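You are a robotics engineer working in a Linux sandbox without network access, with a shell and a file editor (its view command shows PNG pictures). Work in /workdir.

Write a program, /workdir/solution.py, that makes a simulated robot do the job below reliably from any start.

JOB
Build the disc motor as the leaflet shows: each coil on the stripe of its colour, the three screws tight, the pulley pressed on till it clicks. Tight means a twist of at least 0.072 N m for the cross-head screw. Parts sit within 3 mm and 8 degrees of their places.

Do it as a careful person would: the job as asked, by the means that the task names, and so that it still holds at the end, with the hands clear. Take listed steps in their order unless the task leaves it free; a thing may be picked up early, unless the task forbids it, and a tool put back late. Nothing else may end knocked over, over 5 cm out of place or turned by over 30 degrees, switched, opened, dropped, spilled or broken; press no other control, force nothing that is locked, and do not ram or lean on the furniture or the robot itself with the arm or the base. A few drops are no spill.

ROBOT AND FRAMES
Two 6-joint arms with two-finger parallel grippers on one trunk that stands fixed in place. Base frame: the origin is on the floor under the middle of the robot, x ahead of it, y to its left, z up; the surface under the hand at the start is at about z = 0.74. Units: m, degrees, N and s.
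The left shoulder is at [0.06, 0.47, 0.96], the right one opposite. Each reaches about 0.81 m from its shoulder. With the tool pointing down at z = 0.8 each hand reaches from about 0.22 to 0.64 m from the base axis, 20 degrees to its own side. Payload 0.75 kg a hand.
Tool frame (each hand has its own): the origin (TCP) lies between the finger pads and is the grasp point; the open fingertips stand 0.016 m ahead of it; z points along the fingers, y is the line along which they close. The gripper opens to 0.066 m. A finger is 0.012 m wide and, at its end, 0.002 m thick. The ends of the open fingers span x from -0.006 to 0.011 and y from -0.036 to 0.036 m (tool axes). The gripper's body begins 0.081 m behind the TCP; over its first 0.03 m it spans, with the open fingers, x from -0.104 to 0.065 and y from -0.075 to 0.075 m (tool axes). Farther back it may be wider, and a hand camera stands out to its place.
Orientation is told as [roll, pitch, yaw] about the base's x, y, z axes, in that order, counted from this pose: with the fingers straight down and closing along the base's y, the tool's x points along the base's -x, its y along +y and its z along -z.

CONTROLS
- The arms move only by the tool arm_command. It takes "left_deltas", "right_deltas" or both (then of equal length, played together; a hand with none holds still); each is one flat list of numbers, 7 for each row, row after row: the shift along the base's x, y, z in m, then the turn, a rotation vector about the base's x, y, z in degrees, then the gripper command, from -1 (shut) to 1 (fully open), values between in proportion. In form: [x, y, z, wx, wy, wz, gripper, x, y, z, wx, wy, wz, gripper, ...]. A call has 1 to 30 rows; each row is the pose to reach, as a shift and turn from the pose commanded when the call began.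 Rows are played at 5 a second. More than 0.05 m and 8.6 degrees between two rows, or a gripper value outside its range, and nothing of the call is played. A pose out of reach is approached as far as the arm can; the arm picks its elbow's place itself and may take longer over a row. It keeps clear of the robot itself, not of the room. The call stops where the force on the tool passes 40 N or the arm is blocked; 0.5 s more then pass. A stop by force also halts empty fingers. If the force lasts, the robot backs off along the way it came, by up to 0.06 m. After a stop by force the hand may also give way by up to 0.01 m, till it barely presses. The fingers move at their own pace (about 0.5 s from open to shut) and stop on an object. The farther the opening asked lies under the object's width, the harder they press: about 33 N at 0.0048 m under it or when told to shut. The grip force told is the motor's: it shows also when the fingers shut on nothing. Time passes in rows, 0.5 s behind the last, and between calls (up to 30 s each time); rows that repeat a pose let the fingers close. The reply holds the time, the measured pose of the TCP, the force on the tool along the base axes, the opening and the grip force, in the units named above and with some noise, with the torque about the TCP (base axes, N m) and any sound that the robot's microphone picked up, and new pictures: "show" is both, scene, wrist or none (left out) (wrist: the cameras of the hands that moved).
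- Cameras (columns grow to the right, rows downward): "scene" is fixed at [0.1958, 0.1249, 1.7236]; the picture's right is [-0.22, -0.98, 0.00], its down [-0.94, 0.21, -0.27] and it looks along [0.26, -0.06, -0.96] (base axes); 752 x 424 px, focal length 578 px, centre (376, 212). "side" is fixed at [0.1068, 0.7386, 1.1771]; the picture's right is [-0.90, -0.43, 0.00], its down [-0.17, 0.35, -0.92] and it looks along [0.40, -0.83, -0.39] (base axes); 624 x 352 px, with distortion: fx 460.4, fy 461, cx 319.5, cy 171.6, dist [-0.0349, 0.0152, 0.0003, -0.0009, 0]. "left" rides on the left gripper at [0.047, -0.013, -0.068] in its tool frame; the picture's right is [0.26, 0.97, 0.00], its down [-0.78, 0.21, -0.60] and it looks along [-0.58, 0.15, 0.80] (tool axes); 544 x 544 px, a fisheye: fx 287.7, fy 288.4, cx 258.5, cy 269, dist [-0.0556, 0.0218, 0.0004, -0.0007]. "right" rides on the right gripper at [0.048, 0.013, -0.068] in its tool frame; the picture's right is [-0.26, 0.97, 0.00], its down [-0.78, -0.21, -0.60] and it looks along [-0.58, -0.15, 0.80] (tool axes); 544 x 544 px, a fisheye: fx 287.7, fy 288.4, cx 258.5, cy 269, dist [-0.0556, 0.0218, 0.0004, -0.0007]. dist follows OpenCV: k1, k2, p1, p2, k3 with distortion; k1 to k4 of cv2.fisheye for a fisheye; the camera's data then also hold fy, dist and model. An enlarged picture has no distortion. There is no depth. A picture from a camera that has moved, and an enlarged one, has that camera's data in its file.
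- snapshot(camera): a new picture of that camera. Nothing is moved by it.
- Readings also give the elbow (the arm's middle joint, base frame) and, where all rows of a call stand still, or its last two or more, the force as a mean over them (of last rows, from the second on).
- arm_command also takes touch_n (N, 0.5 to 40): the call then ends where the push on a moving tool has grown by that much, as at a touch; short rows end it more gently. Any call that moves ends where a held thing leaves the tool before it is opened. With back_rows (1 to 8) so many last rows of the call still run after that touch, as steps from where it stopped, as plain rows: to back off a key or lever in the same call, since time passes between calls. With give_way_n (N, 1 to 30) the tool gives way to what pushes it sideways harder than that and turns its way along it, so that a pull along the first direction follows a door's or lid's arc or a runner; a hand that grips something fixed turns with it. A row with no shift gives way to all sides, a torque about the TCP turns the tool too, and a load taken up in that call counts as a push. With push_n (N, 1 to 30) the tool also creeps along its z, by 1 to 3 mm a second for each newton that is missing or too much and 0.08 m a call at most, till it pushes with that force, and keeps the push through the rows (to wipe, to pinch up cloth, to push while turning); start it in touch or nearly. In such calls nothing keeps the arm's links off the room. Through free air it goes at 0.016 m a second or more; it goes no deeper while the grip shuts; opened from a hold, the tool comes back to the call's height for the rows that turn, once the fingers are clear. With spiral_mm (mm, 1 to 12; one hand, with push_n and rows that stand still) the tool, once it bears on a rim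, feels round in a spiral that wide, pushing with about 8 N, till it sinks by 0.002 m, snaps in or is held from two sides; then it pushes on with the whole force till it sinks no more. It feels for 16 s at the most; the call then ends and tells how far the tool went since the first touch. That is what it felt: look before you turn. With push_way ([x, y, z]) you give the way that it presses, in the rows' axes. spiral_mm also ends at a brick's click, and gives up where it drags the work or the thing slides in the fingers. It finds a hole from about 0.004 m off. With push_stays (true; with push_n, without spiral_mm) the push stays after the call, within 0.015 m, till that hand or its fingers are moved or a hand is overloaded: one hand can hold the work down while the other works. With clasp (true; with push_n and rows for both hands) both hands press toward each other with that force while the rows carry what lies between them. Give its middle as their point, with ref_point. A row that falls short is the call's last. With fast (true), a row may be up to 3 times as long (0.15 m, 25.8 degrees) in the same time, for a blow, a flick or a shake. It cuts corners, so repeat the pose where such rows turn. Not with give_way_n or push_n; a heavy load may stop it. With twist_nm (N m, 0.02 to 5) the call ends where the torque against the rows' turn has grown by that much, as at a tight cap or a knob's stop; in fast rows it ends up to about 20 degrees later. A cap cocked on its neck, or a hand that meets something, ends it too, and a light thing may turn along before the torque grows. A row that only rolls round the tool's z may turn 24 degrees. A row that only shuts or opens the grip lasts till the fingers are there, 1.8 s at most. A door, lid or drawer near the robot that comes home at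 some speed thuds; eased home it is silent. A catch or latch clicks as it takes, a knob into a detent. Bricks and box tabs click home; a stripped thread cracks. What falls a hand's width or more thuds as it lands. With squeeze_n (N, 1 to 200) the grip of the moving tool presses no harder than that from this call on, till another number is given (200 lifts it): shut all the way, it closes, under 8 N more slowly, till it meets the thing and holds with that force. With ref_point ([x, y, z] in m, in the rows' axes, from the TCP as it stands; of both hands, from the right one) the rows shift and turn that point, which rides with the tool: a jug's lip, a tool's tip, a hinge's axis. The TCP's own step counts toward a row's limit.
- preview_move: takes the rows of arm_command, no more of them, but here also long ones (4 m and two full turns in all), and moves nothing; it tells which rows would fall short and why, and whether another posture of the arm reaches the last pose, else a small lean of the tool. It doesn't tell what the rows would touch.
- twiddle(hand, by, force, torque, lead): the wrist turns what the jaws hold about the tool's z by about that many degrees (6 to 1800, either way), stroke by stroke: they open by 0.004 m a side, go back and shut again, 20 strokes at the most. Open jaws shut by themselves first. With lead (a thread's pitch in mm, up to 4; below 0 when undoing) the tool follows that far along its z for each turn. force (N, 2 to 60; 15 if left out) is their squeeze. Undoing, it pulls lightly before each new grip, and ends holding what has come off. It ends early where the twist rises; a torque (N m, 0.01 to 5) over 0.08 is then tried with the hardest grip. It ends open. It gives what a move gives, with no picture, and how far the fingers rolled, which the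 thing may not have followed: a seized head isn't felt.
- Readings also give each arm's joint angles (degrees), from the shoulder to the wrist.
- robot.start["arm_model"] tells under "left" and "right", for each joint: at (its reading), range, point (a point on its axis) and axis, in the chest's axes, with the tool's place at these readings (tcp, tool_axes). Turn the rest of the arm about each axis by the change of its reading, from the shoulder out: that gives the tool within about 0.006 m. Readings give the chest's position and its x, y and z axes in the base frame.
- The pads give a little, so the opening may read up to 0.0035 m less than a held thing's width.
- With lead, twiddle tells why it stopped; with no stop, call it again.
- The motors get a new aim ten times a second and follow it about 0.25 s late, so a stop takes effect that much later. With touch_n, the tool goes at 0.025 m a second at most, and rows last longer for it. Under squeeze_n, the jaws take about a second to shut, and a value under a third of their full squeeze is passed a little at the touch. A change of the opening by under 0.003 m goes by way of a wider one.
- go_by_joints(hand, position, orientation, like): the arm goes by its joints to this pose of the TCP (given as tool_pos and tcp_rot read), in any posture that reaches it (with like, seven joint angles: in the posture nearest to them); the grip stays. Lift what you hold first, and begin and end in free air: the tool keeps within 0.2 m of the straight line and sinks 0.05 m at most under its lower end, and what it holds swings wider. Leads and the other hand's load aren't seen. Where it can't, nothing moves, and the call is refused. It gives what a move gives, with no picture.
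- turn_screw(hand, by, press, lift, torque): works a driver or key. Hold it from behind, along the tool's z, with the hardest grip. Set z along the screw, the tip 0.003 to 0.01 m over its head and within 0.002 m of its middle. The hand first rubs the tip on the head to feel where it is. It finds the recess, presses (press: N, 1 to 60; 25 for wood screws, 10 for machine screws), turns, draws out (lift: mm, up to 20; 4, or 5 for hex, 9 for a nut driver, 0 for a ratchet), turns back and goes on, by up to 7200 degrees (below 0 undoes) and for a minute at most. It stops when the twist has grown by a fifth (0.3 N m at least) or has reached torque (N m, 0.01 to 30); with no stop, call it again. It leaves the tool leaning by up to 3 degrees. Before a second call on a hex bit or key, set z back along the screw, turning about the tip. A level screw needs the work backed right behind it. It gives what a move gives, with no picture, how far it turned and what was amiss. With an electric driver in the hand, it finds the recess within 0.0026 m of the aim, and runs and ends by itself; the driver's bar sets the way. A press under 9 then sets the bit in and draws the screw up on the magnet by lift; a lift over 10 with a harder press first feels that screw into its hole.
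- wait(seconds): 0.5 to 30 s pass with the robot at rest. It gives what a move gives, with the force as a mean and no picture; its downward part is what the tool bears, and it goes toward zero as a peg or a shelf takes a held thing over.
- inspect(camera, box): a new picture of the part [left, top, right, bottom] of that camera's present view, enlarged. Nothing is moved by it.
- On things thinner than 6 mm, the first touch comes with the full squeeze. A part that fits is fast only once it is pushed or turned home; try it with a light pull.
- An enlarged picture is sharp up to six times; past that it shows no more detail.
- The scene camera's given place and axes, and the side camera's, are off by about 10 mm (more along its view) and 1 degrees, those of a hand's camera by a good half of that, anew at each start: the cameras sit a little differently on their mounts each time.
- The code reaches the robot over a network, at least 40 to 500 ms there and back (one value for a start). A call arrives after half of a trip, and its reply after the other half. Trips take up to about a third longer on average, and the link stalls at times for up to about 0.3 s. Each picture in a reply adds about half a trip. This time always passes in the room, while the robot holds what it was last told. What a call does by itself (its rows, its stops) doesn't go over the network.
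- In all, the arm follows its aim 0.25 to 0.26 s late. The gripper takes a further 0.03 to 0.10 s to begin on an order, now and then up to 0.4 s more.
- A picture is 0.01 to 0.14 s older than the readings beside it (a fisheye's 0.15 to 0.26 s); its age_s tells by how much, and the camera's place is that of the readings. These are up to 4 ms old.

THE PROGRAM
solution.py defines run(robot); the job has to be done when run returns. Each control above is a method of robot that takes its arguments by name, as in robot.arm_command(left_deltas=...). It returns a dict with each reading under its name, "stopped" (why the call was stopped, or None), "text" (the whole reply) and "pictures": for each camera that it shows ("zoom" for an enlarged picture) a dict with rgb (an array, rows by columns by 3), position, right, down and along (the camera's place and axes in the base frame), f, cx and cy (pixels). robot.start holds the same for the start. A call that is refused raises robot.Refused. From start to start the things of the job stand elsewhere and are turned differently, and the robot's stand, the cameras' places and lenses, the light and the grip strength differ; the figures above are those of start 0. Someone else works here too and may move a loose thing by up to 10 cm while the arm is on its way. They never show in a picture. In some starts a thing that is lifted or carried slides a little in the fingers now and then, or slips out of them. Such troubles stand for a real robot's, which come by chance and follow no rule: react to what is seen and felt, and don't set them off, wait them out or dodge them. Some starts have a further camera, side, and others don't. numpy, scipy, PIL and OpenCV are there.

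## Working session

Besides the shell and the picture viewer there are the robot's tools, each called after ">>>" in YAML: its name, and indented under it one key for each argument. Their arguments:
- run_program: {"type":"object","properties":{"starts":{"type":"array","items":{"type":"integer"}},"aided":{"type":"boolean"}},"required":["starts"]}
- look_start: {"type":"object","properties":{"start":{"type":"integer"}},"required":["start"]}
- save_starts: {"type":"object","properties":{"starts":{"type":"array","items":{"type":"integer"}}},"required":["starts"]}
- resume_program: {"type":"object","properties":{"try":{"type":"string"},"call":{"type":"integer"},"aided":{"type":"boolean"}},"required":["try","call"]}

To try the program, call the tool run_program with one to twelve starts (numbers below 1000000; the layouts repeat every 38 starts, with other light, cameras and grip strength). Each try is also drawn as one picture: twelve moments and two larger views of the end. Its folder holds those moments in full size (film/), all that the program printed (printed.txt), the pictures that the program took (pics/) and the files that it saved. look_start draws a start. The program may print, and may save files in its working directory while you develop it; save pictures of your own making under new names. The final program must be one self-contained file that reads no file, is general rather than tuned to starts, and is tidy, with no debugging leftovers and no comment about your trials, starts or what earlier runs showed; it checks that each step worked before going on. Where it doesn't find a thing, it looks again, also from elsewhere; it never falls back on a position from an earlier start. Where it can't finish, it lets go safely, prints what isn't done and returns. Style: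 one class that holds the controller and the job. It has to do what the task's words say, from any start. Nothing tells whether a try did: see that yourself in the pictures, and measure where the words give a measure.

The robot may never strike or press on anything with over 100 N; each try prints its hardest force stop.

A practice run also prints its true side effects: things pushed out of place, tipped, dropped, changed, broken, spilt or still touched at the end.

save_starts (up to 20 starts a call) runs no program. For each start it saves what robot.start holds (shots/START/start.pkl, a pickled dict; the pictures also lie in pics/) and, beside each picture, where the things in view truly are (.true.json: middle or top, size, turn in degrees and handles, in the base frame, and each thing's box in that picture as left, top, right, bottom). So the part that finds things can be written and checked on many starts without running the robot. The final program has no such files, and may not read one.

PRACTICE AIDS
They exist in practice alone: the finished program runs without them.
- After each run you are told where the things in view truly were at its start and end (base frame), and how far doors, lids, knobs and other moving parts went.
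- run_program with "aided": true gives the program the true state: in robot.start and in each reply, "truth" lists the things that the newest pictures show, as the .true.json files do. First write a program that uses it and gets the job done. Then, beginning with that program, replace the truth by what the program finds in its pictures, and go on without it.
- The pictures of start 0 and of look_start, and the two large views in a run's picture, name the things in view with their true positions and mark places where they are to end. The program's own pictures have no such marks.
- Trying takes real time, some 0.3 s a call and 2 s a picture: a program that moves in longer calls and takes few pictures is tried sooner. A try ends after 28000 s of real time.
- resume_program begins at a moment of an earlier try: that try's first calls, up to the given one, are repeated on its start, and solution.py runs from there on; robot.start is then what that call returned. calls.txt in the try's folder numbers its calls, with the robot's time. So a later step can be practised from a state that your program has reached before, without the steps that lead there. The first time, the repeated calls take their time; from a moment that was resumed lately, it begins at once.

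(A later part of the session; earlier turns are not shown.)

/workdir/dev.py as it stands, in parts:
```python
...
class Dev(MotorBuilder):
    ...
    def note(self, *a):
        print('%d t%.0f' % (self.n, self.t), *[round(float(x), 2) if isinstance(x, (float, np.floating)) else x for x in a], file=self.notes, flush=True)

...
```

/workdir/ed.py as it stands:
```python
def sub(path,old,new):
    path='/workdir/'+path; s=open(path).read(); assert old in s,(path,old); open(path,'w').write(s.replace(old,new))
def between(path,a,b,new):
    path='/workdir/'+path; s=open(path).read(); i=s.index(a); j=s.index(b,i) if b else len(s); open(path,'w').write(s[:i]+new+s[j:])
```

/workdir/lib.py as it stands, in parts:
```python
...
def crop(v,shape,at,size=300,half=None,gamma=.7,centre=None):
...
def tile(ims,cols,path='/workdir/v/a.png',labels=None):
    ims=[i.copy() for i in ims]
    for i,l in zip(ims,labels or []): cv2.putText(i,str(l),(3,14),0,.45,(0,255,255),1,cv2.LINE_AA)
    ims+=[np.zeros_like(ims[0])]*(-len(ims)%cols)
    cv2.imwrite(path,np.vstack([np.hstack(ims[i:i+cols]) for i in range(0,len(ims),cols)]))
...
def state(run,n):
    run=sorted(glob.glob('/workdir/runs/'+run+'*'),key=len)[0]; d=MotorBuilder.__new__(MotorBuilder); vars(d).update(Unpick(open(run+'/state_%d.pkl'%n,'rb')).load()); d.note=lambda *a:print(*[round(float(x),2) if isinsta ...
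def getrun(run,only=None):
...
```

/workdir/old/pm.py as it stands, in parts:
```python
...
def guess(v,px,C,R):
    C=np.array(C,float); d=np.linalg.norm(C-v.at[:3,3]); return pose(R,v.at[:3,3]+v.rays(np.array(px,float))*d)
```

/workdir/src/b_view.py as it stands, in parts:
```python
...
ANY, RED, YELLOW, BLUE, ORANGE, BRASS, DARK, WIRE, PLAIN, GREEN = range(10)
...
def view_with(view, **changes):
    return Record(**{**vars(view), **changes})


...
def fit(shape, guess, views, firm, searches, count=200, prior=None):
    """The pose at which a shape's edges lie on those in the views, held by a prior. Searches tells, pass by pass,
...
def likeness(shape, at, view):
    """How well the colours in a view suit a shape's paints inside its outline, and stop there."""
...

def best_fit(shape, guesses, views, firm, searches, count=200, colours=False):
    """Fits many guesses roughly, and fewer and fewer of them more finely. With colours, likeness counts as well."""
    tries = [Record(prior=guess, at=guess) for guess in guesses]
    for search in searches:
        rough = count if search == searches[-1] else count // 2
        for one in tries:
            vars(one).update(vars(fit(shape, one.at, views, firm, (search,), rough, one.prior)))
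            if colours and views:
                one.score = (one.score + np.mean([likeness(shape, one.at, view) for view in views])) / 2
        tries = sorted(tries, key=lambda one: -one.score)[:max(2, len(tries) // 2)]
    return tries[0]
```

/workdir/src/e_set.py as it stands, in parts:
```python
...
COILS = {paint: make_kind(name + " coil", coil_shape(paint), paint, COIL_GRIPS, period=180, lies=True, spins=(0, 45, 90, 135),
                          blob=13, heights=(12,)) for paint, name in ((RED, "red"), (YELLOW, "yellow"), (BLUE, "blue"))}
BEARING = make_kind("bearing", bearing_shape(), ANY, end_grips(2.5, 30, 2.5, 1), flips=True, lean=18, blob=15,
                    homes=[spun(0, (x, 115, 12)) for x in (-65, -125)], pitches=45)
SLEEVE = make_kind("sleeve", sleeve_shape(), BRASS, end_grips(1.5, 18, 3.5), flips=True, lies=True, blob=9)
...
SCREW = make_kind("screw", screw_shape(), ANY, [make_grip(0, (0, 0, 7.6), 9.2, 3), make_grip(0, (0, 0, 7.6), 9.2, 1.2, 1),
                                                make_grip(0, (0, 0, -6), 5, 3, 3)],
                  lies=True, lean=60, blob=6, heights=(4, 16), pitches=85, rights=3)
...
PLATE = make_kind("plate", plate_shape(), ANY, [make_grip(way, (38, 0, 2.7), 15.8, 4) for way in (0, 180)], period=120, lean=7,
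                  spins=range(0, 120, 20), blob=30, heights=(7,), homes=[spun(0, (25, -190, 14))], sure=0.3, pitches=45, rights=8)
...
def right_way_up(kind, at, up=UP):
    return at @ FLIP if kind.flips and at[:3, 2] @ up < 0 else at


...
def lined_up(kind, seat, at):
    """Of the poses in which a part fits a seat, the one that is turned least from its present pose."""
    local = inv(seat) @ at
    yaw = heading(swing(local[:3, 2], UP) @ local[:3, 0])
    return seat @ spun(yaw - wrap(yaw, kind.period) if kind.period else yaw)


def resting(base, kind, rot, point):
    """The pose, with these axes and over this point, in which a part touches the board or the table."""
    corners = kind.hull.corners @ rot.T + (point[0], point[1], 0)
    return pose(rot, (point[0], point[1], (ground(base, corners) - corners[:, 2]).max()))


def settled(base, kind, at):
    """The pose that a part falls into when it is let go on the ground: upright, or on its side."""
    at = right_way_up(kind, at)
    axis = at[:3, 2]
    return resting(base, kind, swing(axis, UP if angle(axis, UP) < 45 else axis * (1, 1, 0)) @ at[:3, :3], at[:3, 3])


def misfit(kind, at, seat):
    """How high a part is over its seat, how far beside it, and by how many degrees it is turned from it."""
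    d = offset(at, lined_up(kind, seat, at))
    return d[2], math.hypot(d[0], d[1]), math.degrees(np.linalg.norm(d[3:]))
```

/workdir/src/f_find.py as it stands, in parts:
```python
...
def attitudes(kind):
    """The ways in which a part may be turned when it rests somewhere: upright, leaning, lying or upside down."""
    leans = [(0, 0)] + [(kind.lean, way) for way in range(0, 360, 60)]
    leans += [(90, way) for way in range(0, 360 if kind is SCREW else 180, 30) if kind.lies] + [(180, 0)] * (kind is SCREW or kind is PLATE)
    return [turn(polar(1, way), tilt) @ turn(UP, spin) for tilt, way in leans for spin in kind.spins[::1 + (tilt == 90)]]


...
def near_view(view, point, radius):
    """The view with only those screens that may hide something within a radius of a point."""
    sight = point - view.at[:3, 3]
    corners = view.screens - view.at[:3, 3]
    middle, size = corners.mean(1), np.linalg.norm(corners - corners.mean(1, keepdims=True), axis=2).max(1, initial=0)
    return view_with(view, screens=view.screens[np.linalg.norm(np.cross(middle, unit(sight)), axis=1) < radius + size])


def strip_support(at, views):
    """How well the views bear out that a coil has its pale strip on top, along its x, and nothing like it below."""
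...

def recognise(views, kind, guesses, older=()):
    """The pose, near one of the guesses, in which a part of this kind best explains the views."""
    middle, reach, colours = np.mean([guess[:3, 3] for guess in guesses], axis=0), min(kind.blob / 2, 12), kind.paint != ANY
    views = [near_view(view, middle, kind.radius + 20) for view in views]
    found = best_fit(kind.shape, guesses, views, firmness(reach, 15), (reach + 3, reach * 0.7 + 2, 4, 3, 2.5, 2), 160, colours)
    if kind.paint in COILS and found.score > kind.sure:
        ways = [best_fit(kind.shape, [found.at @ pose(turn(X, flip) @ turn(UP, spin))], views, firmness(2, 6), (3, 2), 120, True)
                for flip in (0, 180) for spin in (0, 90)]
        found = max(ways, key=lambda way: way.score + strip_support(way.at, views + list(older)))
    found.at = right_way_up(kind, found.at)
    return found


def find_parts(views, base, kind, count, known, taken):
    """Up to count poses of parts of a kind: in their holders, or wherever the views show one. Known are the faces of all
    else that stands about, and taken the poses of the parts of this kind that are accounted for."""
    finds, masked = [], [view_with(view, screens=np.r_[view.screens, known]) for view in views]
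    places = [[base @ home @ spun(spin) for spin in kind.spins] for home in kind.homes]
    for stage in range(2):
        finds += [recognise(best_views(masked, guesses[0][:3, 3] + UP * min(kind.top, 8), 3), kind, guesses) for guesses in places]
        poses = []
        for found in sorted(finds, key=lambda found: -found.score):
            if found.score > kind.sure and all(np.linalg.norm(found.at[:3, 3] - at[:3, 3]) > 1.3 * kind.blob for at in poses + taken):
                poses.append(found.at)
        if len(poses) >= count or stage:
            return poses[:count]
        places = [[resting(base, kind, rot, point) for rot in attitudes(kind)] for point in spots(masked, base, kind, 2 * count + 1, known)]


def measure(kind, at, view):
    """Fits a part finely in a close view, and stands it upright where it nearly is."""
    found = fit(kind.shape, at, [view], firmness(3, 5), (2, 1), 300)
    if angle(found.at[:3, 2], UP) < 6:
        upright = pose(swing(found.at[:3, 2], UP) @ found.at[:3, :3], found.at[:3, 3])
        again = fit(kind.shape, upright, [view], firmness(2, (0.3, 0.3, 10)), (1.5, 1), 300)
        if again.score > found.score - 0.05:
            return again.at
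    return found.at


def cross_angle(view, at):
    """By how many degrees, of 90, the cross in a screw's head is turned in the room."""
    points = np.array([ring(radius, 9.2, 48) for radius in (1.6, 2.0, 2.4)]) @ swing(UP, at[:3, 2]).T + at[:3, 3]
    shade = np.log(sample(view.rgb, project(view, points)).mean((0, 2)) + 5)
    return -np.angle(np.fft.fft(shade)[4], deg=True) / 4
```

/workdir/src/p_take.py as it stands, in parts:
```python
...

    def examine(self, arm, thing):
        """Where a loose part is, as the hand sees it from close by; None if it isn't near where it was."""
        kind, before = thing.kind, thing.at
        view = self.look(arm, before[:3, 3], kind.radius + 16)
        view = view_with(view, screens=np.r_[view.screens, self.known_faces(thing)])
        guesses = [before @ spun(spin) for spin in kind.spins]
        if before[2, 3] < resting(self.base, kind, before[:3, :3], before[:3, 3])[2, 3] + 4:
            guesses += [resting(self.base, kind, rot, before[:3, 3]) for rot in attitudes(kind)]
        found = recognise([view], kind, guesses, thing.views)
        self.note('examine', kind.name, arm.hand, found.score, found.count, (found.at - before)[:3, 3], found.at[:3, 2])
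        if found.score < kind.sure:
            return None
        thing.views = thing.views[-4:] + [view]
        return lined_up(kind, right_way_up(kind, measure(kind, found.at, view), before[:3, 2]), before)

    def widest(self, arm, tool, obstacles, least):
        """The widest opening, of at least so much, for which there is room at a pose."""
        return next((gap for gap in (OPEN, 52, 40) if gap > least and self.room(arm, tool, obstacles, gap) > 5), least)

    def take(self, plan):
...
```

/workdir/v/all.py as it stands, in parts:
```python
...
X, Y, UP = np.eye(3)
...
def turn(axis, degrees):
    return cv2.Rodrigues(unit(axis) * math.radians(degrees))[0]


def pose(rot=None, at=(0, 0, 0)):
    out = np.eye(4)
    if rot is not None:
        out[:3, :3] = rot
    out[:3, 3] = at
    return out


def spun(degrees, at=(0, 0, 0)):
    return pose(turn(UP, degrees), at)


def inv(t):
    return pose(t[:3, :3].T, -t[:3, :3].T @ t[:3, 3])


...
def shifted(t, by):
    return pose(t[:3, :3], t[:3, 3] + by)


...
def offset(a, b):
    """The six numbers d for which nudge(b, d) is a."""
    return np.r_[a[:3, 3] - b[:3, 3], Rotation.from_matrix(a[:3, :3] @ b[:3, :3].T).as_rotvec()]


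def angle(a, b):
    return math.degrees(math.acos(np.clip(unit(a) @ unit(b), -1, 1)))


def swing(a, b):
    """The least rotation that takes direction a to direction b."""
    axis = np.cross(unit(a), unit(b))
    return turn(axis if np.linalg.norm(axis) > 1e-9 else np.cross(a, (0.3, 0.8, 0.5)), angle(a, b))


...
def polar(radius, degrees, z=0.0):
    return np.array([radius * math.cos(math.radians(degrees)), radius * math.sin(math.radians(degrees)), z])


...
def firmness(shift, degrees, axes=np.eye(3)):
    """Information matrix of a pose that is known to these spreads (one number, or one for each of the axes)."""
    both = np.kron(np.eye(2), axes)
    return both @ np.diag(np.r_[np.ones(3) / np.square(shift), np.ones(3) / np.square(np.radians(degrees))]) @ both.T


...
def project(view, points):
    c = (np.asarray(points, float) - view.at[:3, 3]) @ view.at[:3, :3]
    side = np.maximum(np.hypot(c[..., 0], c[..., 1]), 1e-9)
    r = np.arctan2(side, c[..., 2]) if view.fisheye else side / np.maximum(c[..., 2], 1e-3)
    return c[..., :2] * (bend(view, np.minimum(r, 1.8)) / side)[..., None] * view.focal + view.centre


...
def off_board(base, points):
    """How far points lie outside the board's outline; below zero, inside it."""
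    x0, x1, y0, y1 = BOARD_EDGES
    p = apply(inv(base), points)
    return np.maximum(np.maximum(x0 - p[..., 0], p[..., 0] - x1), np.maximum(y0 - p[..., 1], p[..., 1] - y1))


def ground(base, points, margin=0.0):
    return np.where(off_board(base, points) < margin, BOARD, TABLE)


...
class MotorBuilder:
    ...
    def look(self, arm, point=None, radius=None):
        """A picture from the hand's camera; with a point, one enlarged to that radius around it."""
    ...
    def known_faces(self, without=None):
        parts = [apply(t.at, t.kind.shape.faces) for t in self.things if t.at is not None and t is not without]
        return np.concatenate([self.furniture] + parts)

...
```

```bash
cd /workdir; python3 - <<'E'
exec(open('ed.py').read())
between('src/b_view.py','def best_fit',None,'''def best_fit(shape, guesses, views, firm, searches, count=200, merit=None):
    """Fits many guesses roughly, and fewer and fewer of them more finely. Firm may be a function of the guess, and merit
    gives a fit its score where the edges alone shouldn't."""
    tries = [Record(prior=guess, at=guess, firm=firm(guess) if callable(firm) else firm) for guess in guesses]
    for search in searches:
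        rough = count if search == searches[-1] else count // 2
        for one in tries:
            vars(one).update(vars(fit(shape, one.at, views, one.firm, (search,), rough, one.prior)))
            one.score = merit(one) if merit and views else one.score
        tries = sorted(tries, key=lambda one: -one.score)[:max(2, len(tries) // 2)]
    return tries[0]
''')
between('src/f_find.py','def recognise','def find_parts','''def rests_flat(at):
    return abs(at[2, 2]) > 0.99999 or abs(at[2, 2]) < 1e-4


def recognise(views, kind, guesses, reach, older=()):
    """The pose, within reach of one of the guesses, in which a part of this kind best explains the views. A guess that
    stands or lies flat keeps its height and its tilt, and is the likelier for it."""
    views = [near_view(view, np.mean([guess[:3, 3] for guess in guesses], axis=0), kind.radius + 20) for view in views]

    def firm(at):
        if not rests_flat(at):
            return firmness(reach, 15)
        if abs(at[2, 2]) > 0.5:
            return firmness((reach, reach, 0.6), (0.25, 0.25, 15))
        return firmness((reach, reach, 0.6), (15, 0.25, 15), np.c_[at[:3, 2], np.cross(UP, at[:3, 2]), UP])

    def merit(one):
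        colours = one.score if kind.paint == ANY else np.mean([likeness(kind.shape, one.at, view) for view in views])
        return (one.score + colours) / 2 - 0.05 * (not rests_flat(one.prior))

    found = best_fit(kind.shape, guesses, views, firm, (reach + 3, reach * 0.7 + 2, 4, 3, 2, 1.5), 160, merit)
    if kind.paint in COILS and found.score > kind.sure:
        at = flattened(found.at) if rests_flat(found.prior) else found.at
        ways = [best_fit(kind.shape, [at @ pose(turn(X, flip) @ turn(UP, spin))], views, firm, (2.5, 1.5), 120, merit)
                for flip in (0, 180) for spin in (0, 90)]
        found = max(ways, key=lambda way: way.score + strip_support(way.at, views + list(older)))
    found.at = right_way_up(kind, flattened(found.at) if rests_flat(found.prior) else found.at)
    return found


''')
sub('src/f_find.py','''kind, guesses) for guesses in places]''','''kind, guesses, min(kind.blob / 2, 12))
                  for guesses in places]''')
between('src/f_find.py','def measure','def cross_angle','')
sub('src/f_find.py','''    leans += [(90, way) for way in range(0, 360 if kind is SCREW else 180, 30) if kind.lies] + [(180, 0)] * (kind is SCREW or kind is PLATE)
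    return [turn(polar(1, way), tilt) @ turn(UP, spin) for tilt, way in leans for spin in kind.spins[::1 + (tilt == 90)]]''','''    if kind.lies:
        leans += [(82.5, way) for way in range(0, 360, 30)] if kind is SCREW else [(90, way) for way in range(0, 180, 30)]
    leans += [(180, 0)] * (kind is SCREW or kind is PLATE)
    return [turn(polar(1, way), tilt) @ turn(UP, spin) for tilt, way in leans for spin in kind.spins[::1 + (tilt == 90)]]''')
between('src/e_set.py','def settled','def misfit','''def flattened(at):
    """The nearest pose in which a part stands or lies flat."""
    axis = at[:3, 2]
    return pose(swing(axis, axis * (UP if abs(axis[2]) > 0.7 else (1, 1, 0))) @ at[:3, :3], at[:3, 3])


def settled(base, kind, at):
    """The pose that a part falls into when it is let go on the ground."""
    return resting(base, kind, flattened(right_way_up(kind, at))[:3, :3], at[:3, 3])


''')
between('src/p_take.py','    def examine','    def widest','''    def examine(self, arm, thing):
        """Where a loose part is, as the hand sees it from close by; None if it isn't near where it was."""
        kind, before = thing.kind, thing.at
        view = self.look(arm, before[:3, 3], kind.radius + 16)
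        view = view_with(view, screens=np.r_[view.screens, self.known_faces(thing)])
        found = recognise([view], kind, [before @ spun(spin) for spin in kind.spins[:2]], 2, thing.views)
        self.note('examine', kind.name, arm.hand, found.score, found.count, (found.at - before)[:3, 3], found.at[:3, 2])
        if found.score < 0.7:
            guesses = [at @ spun(spin) for at in (before, before @ pose(turn(X, 1))) for spin in kind.spins]
            guesses += [resting(self.base, kind, rot, before[:3, 3]) for rot in attitudes(kind)]
            other = recognise([view], kind, guesses, min(kind.blob / 2, 12), thing.views)
            found = other if other.score > found.score + 0.02 else found
            self.note('examine wide', kind.name, arm.hand, other.score, other.count, (other.at - before)[:3, 3], other.at[:3, 2])
        if found.score < kind.sure:
            return None
        thing.views = thing.views[-4:] + [view]
        return lined_up(kind, right_way_up(kind, found.at, before[:3, 2]), before)

''')
E
cat > v/e1.py <<'E'
exec(open('/workdir/lib.py').read())
ims=[];lab=[]
for run in sys.argv[1].split(','):
    L=getrun(run,{-1}); ns=[s['n'] for s in L.shots if s['why']=='examine']
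    if len(sys.argv)>2: ns=[n for n in ns if str(n) in sys.argv[2:]]
    L=getrun(run,set(ns)); cps=sorted(int(f.split('_')[-1][:-4]) for f in glob.glob(L.dir+'/state_*.pkl')); last={}
    for v in L.views:
        d=state(run,max(c for c in cps if c<v.n)); d.look=lambda *a:v
        t=min([t for t in d.things if t.at is not None],key=lambda t:angle(t.at[:3,3]-v.at[:3,3],v.at[:3,2]))
        if sum(1 for x in lab if t.kind is SLEEVE and 'sleeve' in x and run[4:] in x)>3: continue
        k=t.kind
        if run[:3]=='029' and not t.fitted and not rests_flat(t.at) and angle(t.at[:3,2],flattened(t.at)[:3,2])<19 and not (k.paint in COILS and abs(off_board(d.base,t.at[:3,3]))<15): t.at=resting(d.base,k,flattened(t.at)[:3,:3],t.at[:3,3]) if t.at[2,3]<resting(d.base,k,t.at[:3,:3],t.at[:3,3])[2,3]+3.9 and k is not BEARING else flattened(t.at)
        t0=time.time(); print(run,v.n,end=' '); at=d.examine(v.arm,t)
        if at is not None: print('      ->',(inv(d.base)@at)[:3,3].round(1),'tilt %.0f'%angle(at[:3,2],UP),'turn %.0f'%np.degrees(np.linalg.norm(offset(at,t.at)[3:])),'%.1fs'%(time.time()-t0))
        ims.append(crop(v,k.shape,t.at if at is None else at,200)); lab.append('%s %d %s'%(run[4:],v.n,k.name))
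tile(ims,9,labels=lab)
E
python3 v/e1.py 029_start0,029_start1,029_start2,029_start9
```

```text
029_start0 39 examine bearing right 0.82 245 [ 0.44 -1.38 -0.42] [0. 0. 1.]
      -> [-125.   113.5   12.7] tilt 0 turn 0 0.0s
029_start0 59 examine blue coil right 0.85 116 [-0.26  0.13  0.9 ] [0. 0. 1.]
      -> [ -88.4 -152.    10.2] tilt 0 turn 0 0.1s
029_start0 106 examine blue coil right 0.59 113 [ 0.15 -0.84 -1.39] [ 0.01 -0.01  1.  ]
examine wide blue coil right 0.65 112 [ 0.27 -0.96 -1.28] [-0.  0.  1.]
      -> [-169.1  141.9    8.8] tilt 0 turn 1 0.6s
029_start0 133 examine yellow coil left 0.76 111 [0.63 0.78 1.18] [0. 0. 1.]
      -> [ 12.1 214.6  10.5] tilt 0 turn 0 0.1s
029_start0 145 examine red coil left 0.81 110 [0.33 0.8  2.25] [0. 0. 1.]
      -> [ 69.4 382.4   2.5] tilt 0 turn 0 0.1s
029_start0 159 examine red coil right 0.81 114 [ 2.02 -3.94  1.3 ] [-0.  0.  1.]
      -> [-102.9   76.1   10.6] tilt 0 turn 0 0.1s
029_start0 189 examine rotor right 0.25 0 [0. 0. 0.] [-0. -0.  1.]
examine wide rotor right 0.26 0 [ 0.  0. -0.] [0. 0. 1.]
029_start0 222 examine yellow coil right 0.66 114 [ 0.96  0.4  -0.86] [ 0.47 -0.02  0.88]
examine wide yellow coil right 0.66 114 [ 1.    0.46 -0.91] [ 0.47 -0.02  0.88]
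      -> [119.9 -37.2   5.5] tilt 28 turn 2 0.5s
029_start0 234 examine yellow coil right 0.79 112 [ 0.88 -1.69 -2.67] [-0. -0.  1.]
      -> [  75.9 -121.7    6.6] tilt 0 turn 1 0.1s
029_start0 264 examine red coil left 0.73 116 [ 0.94 -0.2   2.33] [ 0.45 -0.01  0.89]
      -> [120.7 104.2   8.4] tilt 27 turn 1 0.1s
029_start0 279 examine red coil right 0.8 109 [ 0.09 -3.43  0.16] [0. 0. 1.]
      -> [-144.8  176.6    9.4] tilt 0 turn 0 0.1s
029_start0 305 examine rotor left 0.74 213 [ 0.44 -0.59 -0.13] [-0.  0.  1.]
      -> [-104.3  271.2   30.9] tilt 0 turn 0 0.1s
029_start0 338 examine sleeve left 0.78 195 [-0.06 -0.8   0.26] [-0.04  1.    0.  ]
      -> [ 25.5 298.4   0.3] tilt 90 turn 0 0.0s
029_start0 341 examine sleeve left 0.74 190 [ 0.41  3.84 -0.9 ] [ 0.04 -1.    0.  ]
      -> [ 25.9 299.8  -0.9] tilt 90 turn 0 0.0s
029_start0 344 examine sleeve left 0.78 194 [-0.2  -2.12  0.32] [ 0.04 -1.    0.  ]
      -> [ 25.9 298.4   0.3] tilt 90 turn 0 0.0s
029_start0 347 examine sleeve left 0.72 192 [ 0.85  2.84 -0.31] [-0.04  1.    0.  ]
      -> [ 26.7 299.4  -0.3] tilt 90 turn 0 0.0s
029_start1 39 examine screw right 0.45 10 [0.26 0.96 0.06] [ 0. -0.  1.]
examine wide screw right 0.59 10 [0.41 1.06 0.03] [ 0. -0.  1.]
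      -> [-82.4 150.9  10. ] tilt 0 turn 0 0.1s
029_start1 41 examine screw right 0.0 0 [0. 0. 0.] [-0.  0.  1.]
examine wide screw right 0.05 17 [ 1.    1.21 -5.25] [-0.99 -0.1  -0.12]
029_start1 59 examine blue coil right 0.81 109 [-0.23  0.6   0.37] [0. 0. 1.]
      -> [-122.4  171.6   10. ] tilt 0 turn 0 0.1s
029_start1 61 examine blue coil right 0.81 111 [-1.29 -5.15  0.77] [ 0. -0.  1.]
      -> [-122.3  171.5   10. ] tilt 0 turn 1 0.1s
029_start1 83 examine yellow coil left 0.84 114 [0.7  0.05 2.21] [ 0. -0.  1.]
      -> [ 50.2 377.8   2.5] tilt 0 turn 0 0.1s
029_start1 96 examine yellow coil right 0.81 109 [ 1.47 -0.73  0.9 ] [0. 0. 1.]
      -> [-143.6  179.2   10.2] tilt 0 turn 0 0.1s
029_start1 119 examine red coil left 0.68 112 [0.71 0.1  0.  ] [ 0.   -0.01  1.  ]
examine wide red coil left 0.72 112 [ 0.74  0.01 -0.1 ] [-0. -0.  1.]
      -> [ 33.6 273.4  10.5] tilt 0 turn 1 0.6s
029_start1 133 examine red coil right 0.82 109 [ 1.07 -1.13  0.43] [-0.  0.  1.]
      -> [-144.   178.8    9.7] tilt 0 turn 0 0.1s
029_start1 135 examine red coil right 0.83 109 [ 1.98 -3.01  0.58] [-0.  0.  1.]
      -> [-143.8  178.8    9.9] tilt 0 turn 2 0.1s
029_start1 137 examine red coil right 0.81 110 [-0.29  0.03  0.6 ] [-0.  0.  1.]
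      -> [-144.1  178.8    9.9] tilt 0 turn 0 0.1s
029_start1 139 examine red coil right 0.82 112 [ 1.33 -3.98  0.59] [-0.  0.  1.]
      -> [-143.9  179.1    9.9] tilt 0 turn 0 0.1s
029_start1 160 examine red coil right 0.75 111 [-0.46 -0.44  0.68] [0.5  0.03 0.87]
      -> [118.5  62.8   6.9] tilt 30 turn 2 0.1s
029_start1 162 examine red coil right 0.53 113 [-0.91  0.43 -1.23] [ 0.48 -0.11  0.87]
examine wide red coil right 0.5 111 [-0.96  0.67 -1.37] [ 0.49 -0.14  0.86]
      -> [117.9  65.    3.9] tilt 30 turn 5 0.6s
029_start1 176 examine red coil right 0.83 109 [3.87 1.12 1.48] [0. 0. 1.]
      -> [  38.9 -319.1    1.8] tilt 0 turn 0 0.1s
029_start1 214 examine blue coil left 0.61 99 [ 2.88 -0.35 -2.03] [0.4  0.03 0.91]
examine wide blue coil left 0.46 96 [ 3.03 -0.5  -2.87] [ 0.48 -0.04  0.88]
      -> [123.  181.6   4.4] tilt 24 turn 2 0.6s
029_start1 216 examine blue coil left 0.49 87 [-2.49  1.53  0.76] [ 0.46 -0.03  0.89]
examine wide blue coil left 0.49 83 [-4.13  3.06  1.74] [ 0.47 -0.04  0.88]
      -> [121.3 182.7   6.2] tilt 28 turn 11 0.6s
029_start1 218 examine blue coil left 0.46 95 [ 3.19 -2.19 -1.62] [ 0.48 -0.04  0.88]
examine wide blue coil left 0.46 96 [ 3.66 -2.24 -1.94] [ 0.48 -0.04  0.88]
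      -> [122.7 181.9   3.8] tilt 29 turn 46 0.6s
029_start1 220 examine blue coil left 0.49 87 [-2.38  1.06  0.76] [ 0.47 -0.02  0.88]
examine wide blue coil left 0.5 88 [-2.75  1.13  1.05] [ 0.47 -0.01  0.88]
      -> [121.2 182.7   6.2] tilt 28 turn 2 0.6s
029_start1 233 examine blue coil right 0.18 153 [ 1.78  0.78 -0.06] [ 0. -0.  1.]
examine wide blue coil right 0.82 108 [-7.96  0.19  0.81] [-0.  0.  1.]
      -> [-152.9  180.6   10.1] tilt 0 turn 6 0.6s
029_start1 235 examine blue coil right 0.81 110 [-1.54 -4.41  0.83] [-0. -0.  1.]
      -> [-152.9  180.5   10.1] tilt 0 turn 1 0.1s
029_start1 262 examine yellow coil left 0.77 106 [-0.82  0.13  0.29] [1.  0.1 0. ]
      -> [133.1 263.5   5.2] tilt 90 turn 1 0.1s
029_start1 279 examine yellow coil left 0.6 116 [-0.42  1.6   1.48] [-0.96  0.29 -0.  ]
examine wide yellow coil left 0.52 114 [ 0.95  1.65 -0.12] [-0.96  0.28  0.  ]
      -> [-45.3 381.6   6.4] tilt 90 turn 5 0.6s
029_start1 297 examine yellow coil right 0.13 144 [-2.54 -1.17  0.12] [-0.  0.  1.]
examine wide yellow coil right 0.24 153 [-9.86 -4.47  2.5 ] [ 1.   -0.01  0.  ]
029_start1 304 examine yellow coil right 0.83 113 [-0.37 -0.49  0.77] [0. 0. 1.]
      -> [-159.2  175.5   10.2] tilt 0 turn 1 0.1s
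029_start1 327 examine rotor right 0.84 217 [-0.23  0.67  0.58] [0. 0. 1.]
      -> [-59.2 270.7  31. ] tilt 0 turn 0 0.1s
029_start1 360 examine sleeve right 0.74 239 [-0.31  0.56  0.05] [-0. -0.  1.]
      -> [ -52.2 -132.9    6.6] tilt 0 turn 0 0.0s
029_start2 39 examine bearing right 0.79 46 [-0.31 -0.41 -0.06] [-0. -0.  1.]
      -> [-65.3 114.6  13.4] tilt 0 turn 0 0.0s
029_start2 59 examine blue coil right 0.0 0 [0. 0. 0.] [0. 0. 1.]
examine wide blue coil right 0.0 0 [0. 0. 0.] [0. 0. 1.]
029_start2 84 examine screw right 0.0 0 [0. 0. 0.] [-0. -0.  1.]
examine wide screw right 0.47 35 [ 1.47 -7.89 -4.67] [-0.96 -0.24 -0.13]
      -> [-160.6 -161.5    5.3] tilt 98 turn 98 0.1s
029_start2 86 examine screw right 0.0 0 [0. 0. 0.] [-0. -0.  1.]
examine wide screw right 0.44 40 [-0.58  6.5  -3.87] [-0.88  0.03 -0.48]
      -> [-161.4 -147.     6.1] tilt 119 turn 119 0.1s
029_start2 111 examine blue coil right 0.06 0 [0. 0. 0.] [0.01 0.01 1.  ]
examine wide blue coil right 0.17 0 [0.   0.   4.51] [-0.41 -0.23  0.88]
029_start2 113 examine sleeve right 0.66 182 [-0.02 -0.28 -0.14] [-0.  0.  1.]
examine wide sleeve right 0.66 183 [-0.01 -0.27 -0.15] [ 0. -0.  1.]
      -> [ 0.7 -0.1 56.9] tilt 0 turn 0 0.3s
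029_start9 39 examine bearing left 0.82 240 [ 0.41 -0.34  0.1 ] [ 0. -0.  1.]
      -> [-64.6 114.7  12.9] tilt 0 turn 0 0.0s
029_start9 65 examine yellow coil left 0.09 0 [0. 0. 0.] [ 0. -0.  1.]
examine wide yellow coil left 0.12 0 [0.   0.   5.16] [-0.41 -0.23  0.88]
029_start9 101 examine sleeve right 0.8 213 [-0.98 -0.38  0.43] [0. 0. 1.]
      -> [-156.  -185.6    7. ] tilt 0 turn 0 0.0s
029_start9 129 examine plate right 0.7 182 [-0.61 -0.9   0.27] [-0.  0.  1.]
      -> [  24.7 -191.2   14.3] tilt 0 turn 0 0.1s
029_start9 147 examine screw left 0.8 165 [ 1.24 -0.79 -1.98] [0. 0. 1.]
      -> [-168.1  -29.9    8. ] tilt 0 turn 0 0.0s
029_start9 171 examine screw right 0.65 20 [-0.22  1.73  0.11] [ 0. -0.  1.]
examine wide screw right 0.65 20 [-0.21  1.77  0.05] [ 0. -0.  1.]
      -> [ -42.2 -240.    10.1] tilt 0 turn 0 0.1s
029_start9 173 examine screw right 0.71 48 [-0.13  1.23 -0.03] [0. 0. 1.]
      -> [ -42.  -240.5   10. ] tilt 0 turn 0 0.0s
029_start9 175 examine screw right 0.8 85 [ 0.25  2.75 -0.58] [ 0. -0.  1.]
      -> [ -41.8 -239.     9.4] tilt 0 turn 0 0.0s
029_start9 241 examine screw right 0.9 163 [-3.02  3.19 -1.28] [ 0. -0.  1.]
      -> [ -45.1 -238.9    8.7] tilt 0 turn 0 0.0s
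```

View /workdir/v/a.png

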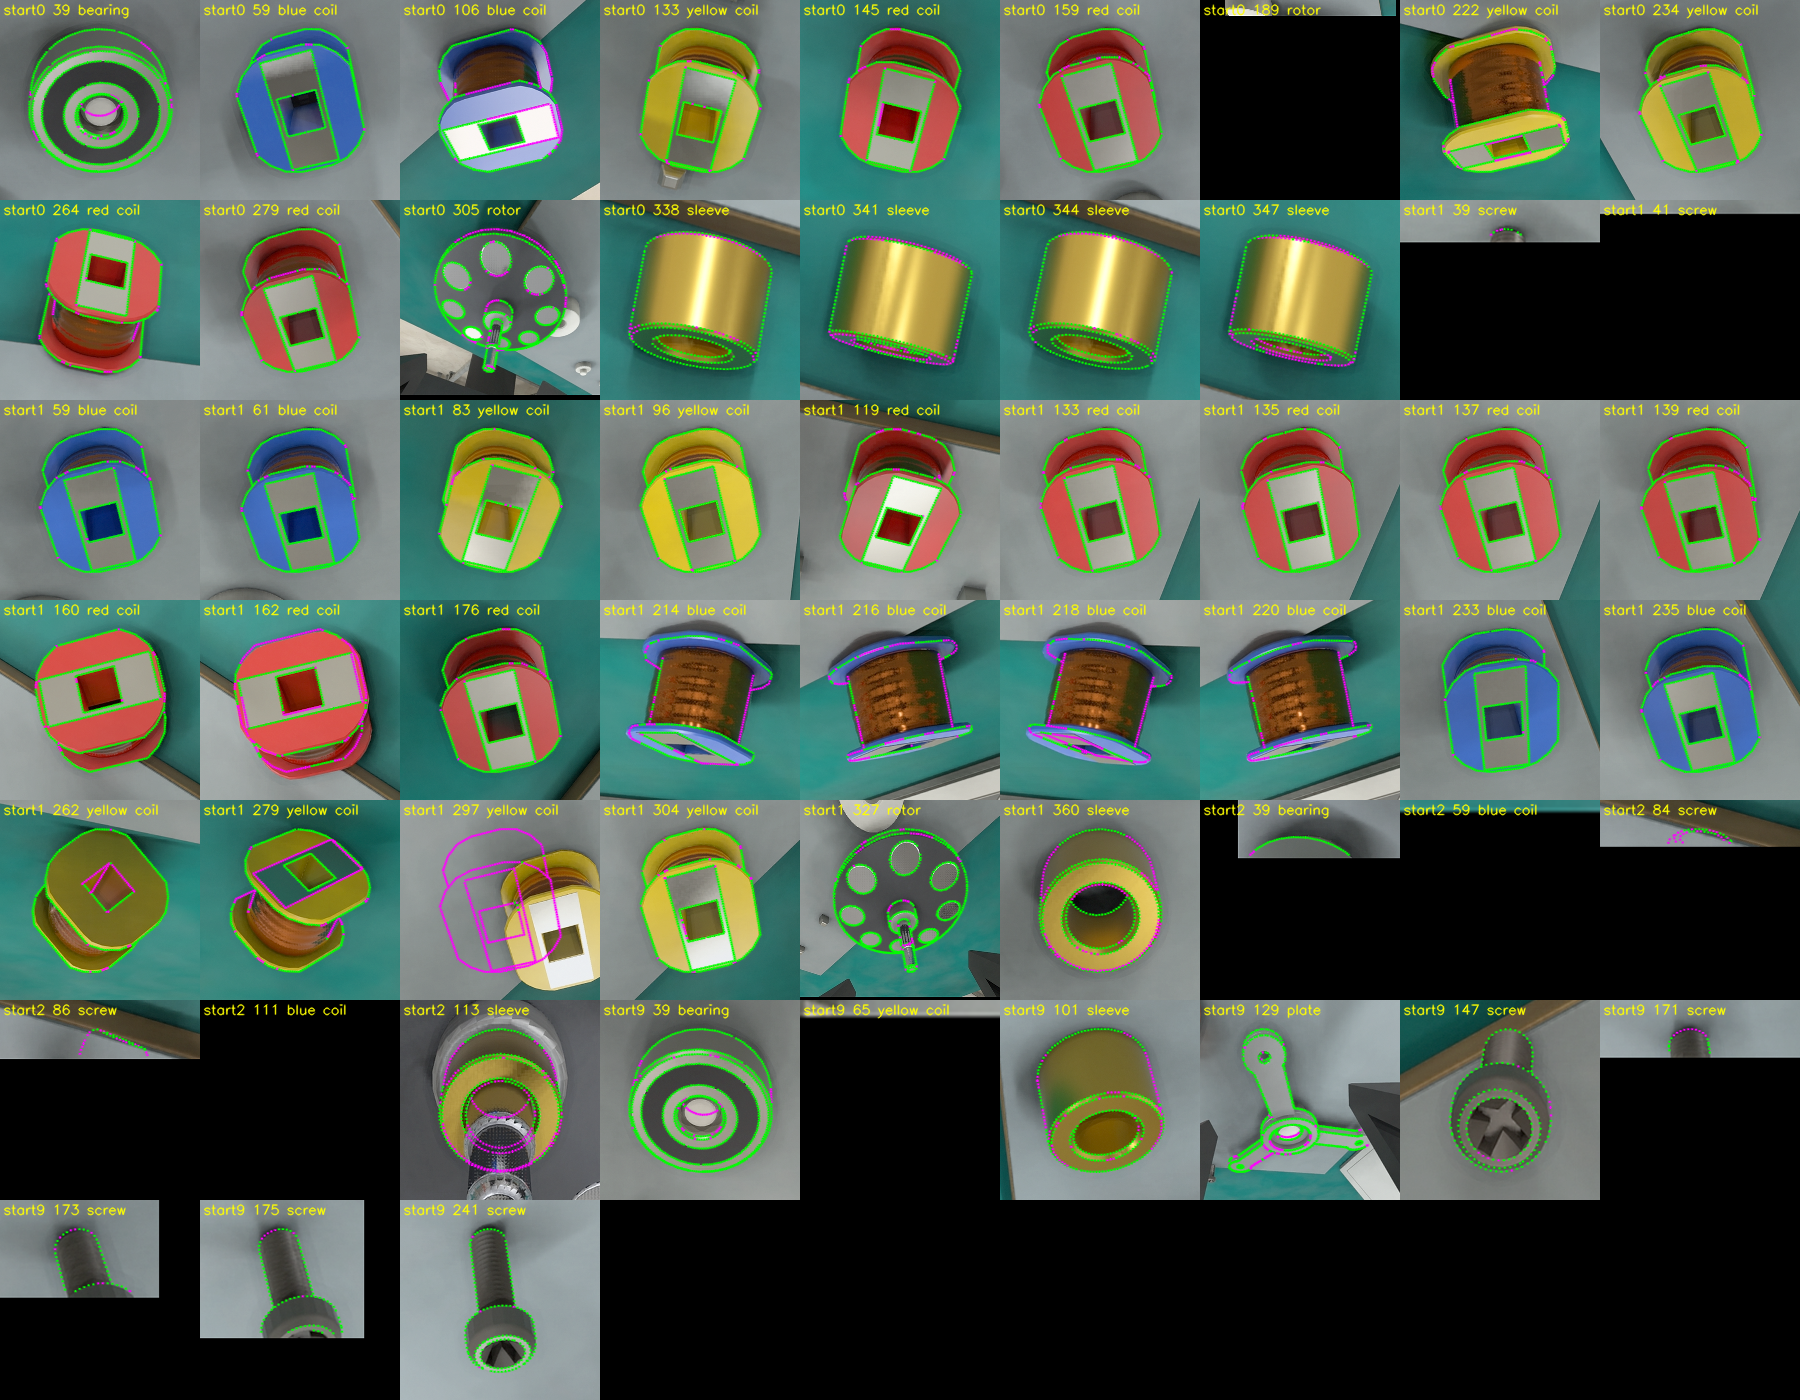

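```bash
cd /workdir; python3 - <<'E'
exec(open('ed.py').read())
between('src/p_take.py','        found = recognise([view], kind, [before @ spun','        if found.score < kind.sure:','''        around = [shifted(before, (x, y, 0)) for x in range(-9, 10, 3) for y in range(-9, 10, 3) if x * x + y * y < 100]
        anyhow = [at @ spun(spin) for at in (before, before @ pose(turn(X, 1))) for spin in kind.spins]
        anyhow += [resting(self.base, kind, rot, before[:3, 3]) for rot in attitudes(kind)]
        found = Record(score=0.0)
        for guesses, reach in (([before @ spun(spin) for spin in kind.spins[:2]], 2), (around, 0.8), (anyhow, min(kind.blob / 2, 12))):
            other = recognise([view], kind, guesses, reach, thing.views)
            found = other if other.score > found.score + 0.02 else found
            self.note('examine', reach, kind.name, arm.hand, other.score, other.count, (other.at - before)[:3, 3], other.at[:3, 2])
            if found.score > 0.68:
                break
''')
sub('src/f_find.py','(reach + 3, reach * 0.7 + 2, 4, 3, 2, 1.5), 160','np.geomspace(1.3 * reach + 1.5, 1.5, 6), 160')
sub('src/f_find.py','''        if not rests_flat(at):
            return firmness(reach, 15)
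        if abs(at[2, 2]) > 0.5:
            return firmness((reach, reach, 0.6), (0.25, 0.25, 15))
        return firmness((reach, reach, 0.6), (15''','''        if not rests_flat(at):
            return firmness(reach + 1, 15)
        if abs(at[2, 2]) > 0.5:
            return firmness((reach + 1, reach + 1, 0.6), (0.25, 0.25, 15))
        return firmness((reach + 1, reach + 1, 0.6), (15''')
sub('v/e1.py',"key=lambda t:angle(t.at[:3,3]-v.at[:3,3],v.at[:3,2])","key=lambda t:np.linalg.norm(project(v,t.at[:3,3])-v.size/2)")
E
python3 v/e1.py 029_start0,029_start1,029_start2,029_start9 | grep -v "^      ->.*turn [0-2] 0.[01]s" | grep -v " 0.[78][0-9]* [0-9]* .*\[-*0\. *-*0\. *1\.\]"; ls v; grep -l take_stock v/*.py x*.py
```

```text
029_start0 106 examine 2 blue coil right 0.59 113 [ 0.15 -0.83 -1.4 ] [ 0.01 -0.01  1.  ]
examine 0.8 blue coil right 0.59 113 [ 0.19 -0.85 -1.36] [ 0.01 -0.01  1.  ]
examine 6.5 blue coil right 0.65 112 [ 0.27 -0.96 -1.28] [ 0. -0.  1.]
      -> [-169.1  141.9    8.8] tilt 0 turn 1 1.3s
029_start0 222 examine 2 yellow coil right 0.66 114 [ 1.    0.48 -0.91] [ 0.47 -0.02  0.88]
examine 0.8 yellow coil right 0.67 114 [ 0.12 -0.55  0.28] [ 0.48 -0.02  0.88]
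examine 6.5 yellow coil right 0.66 114 [ 0.99  0.44 -0.89] [ 0.47 -0.02  0.88]
      -> [119.9 -37.1   5.4] tilt 28 turn 2 0.9s
029_start0 264 examine 2 red coil left 0.73 117 [ 1.   -0.22  2.18] [ 0.45 -0.01  0.89]
029_start0 305 examine 2 rotor left 0.73 215 [ 0.43 -0.59 -0.09] [ 0. -0.  1.]
029_start0 338 examine 2 sleeve left 0.79 194 [-0.08 -0.76  0.38] [ 0.04 -1.    0.  ]
029_start0 341 examine 2 sleeve left 0.74 188 [ 0.41  3.85 -0.93] [-0.04  1.    0.  ]
029_start0 344 examine 2 sleeve left 0.78 193 [-0.19 -2.13  0.3 ] [ 0.04 -1.    0.  ]
029_start0 347 examine 2 sleeve left 0.71 191 [ 0.84  2.83 -0.25] [ 0.04 -1.    0.  ]
029_start1 83 examine 2 yellow coil left 0.84 114 [0.7  0.05 2.21] [ 0. -0.  1.]
029_start1 119 examine 2 red coil left 0.68 112 [ 0.71  0.1  -0.  ] [ 0.   -0.01  1.  ]
examine 0.8 red coil left 0.67 112 [ 0.71  0.09 -0.02] [ 0.   -0.01  1.  ]
      -> [ 33.6 273.4  10.5] tilt 0 turn 1 0.9s
029_start1 160 examine 2 red coil right 0.76 116 [-0.47 -0.46  0.74] [0.5  0.03 0.87]
029_start1 162 examine 2 red coil right 0.52 113 [-0.89  0.42 -1.17] [ 0.48 -0.12  0.87]
examine 0.8 red coil right 0.75 114 [-0.26 -1.96  1.89] [0.5  0.03 0.87]
      -> [118.4  62.6   7. ] tilt 30 turn 9 0.4s
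029_start1 214 examine 2 blue coil left 0.46 97 [ 3.16 -0.72 -3.03] [ 0.48 -0.04  0.88]
examine 0.8 blue coil left 0.61 98 [ 3.05 -0.46 -2.17] [0.4  0.03 0.92]
examine 6.5 blue coil left 0.46 94 [ 2.09 -0.12 -2.2 ] [ 0.48 -0.05  0.88]
      -> [123.2 181.5   4.3] tilt 24 turn 2 0.8s
029_start1 216 examine 2 blue coil left 0.48 86 [-2.5   1.66  0.76] [ 0.47 -0.02  0.88]
examine 0.8 blue coil left 0.49 87 [-2.42  1.46  0.68] [ 0.46 -0.03  0.89]
examine 6.5 blue coil left 0.49 84 [-3.99  2.8   1.55] [ 0.47 -0.03  0.88]
      -> [121.3 182.9   6.2] tilt 28 turn 6 0.8s
029_start1 218 examine 2 blue coil left 0.46 97 [ 3.45 -2.3  -1.83] [ 0.48 -0.05  0.88]
examine 0.8 blue coil left 0.46 96 [ 3.45 -2.21 -1.74] [ 0.48 -0.04  0.88]
examine 6.5 blue coil left 0.47 95 [ 3.21 -2.17 -1.65] [ 0.48 -0.04  0.88]
      -> [123.  181.8   3.6] tilt 29 turn 44 0.8s
029_start1 220 examine 2 blue coil left 0.49 87 [-2.65  1.12  0.95] [ 0.47 -0.02  0.88]
examine 0.8 blue coil left 0.5 87 [-2.32  0.89  0.68] [ 0.47 -0.02  0.88]
examine 6.5 blue coil left 0.5 87 [-2.44  0.95  0.81] [ 0.47 -0.01  0.88]
      -> [120.9 182.7   6.4] tilt 28 turn 6 0.8s
029_start1 233 examine 2 blue coil right 0.19 147 [-0.25 -1.53  0.05] [-0. -0.  1.]
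      -> [-152.9  180.6   10.1] tilt 0 turn 6 0.3s
029_start1 262 examine 2 yellow coil left 0.77 106 [-0.85  0.12  0.3 ] [ 1.   0.1 -0. ]
029_start1 279 examine 2 yellow coil left 0.58 117 [-0.25  1.61  1.29] [-0.96  0.29 -0.  ]
examine 0.8 yellow coil left 0.6 116 [-0.46  1.6   1.52] [-0.96  0.29  0.  ]
examine 6.5 yellow coil left 0.52 117 [ 1.    1.63 -0.18] [-0.96  0.29  0.  ]
      -> [-45.2 381.6   6.2] tilt 90 turn 5 0.9s
029_start1 297 examine 2 yellow coil right 0.14 145 [-2.69 -1.18  0.04] [ 0. -0.  1.]
      -> [-159.   175.2    9.7] tilt 0 turn 2 0.4s
029_start2 84 examine 2 sleeve right 0.74 243 [ 0.7  -0.08  0.22] [ 0. -0.  1.]
029_start2 86 examine 2 sleeve right 0.76 244 [-2.01 -1.    0.15] [ 0. -0.  1.]
029_start2 111 examine 2 sleeve right 0.72 182 [-0.4  -0.88  0.  ] [ 0. -0.  1.]
029_start9 39 examine 2 bearing left 0.82 240 [ 0.41 -0.34  0.1 ] [ 0. -0.  1.]
029_start9 147 examine 2 screw left 0.81 165 [ 1.26 -0.79 -2.01] [ 0. -0.  1.]
029_start9 241 examine 2 screw right 0.9 162 [-3.09  3.23 -1.34] [-0.  0.  1.]
a.png
all.py
an2.txt
b.png
c.png
d.png
d1.py
d2.py
drv.pkl
e1.py
o1.txt
o2.txt
s1.py
t1.py
t10.py
t2.py
t3.py
t4.py
t5.py
t6.py
t7.py
t8.py
t9.py
truth0.pkl
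v/all.py
xh.py
```

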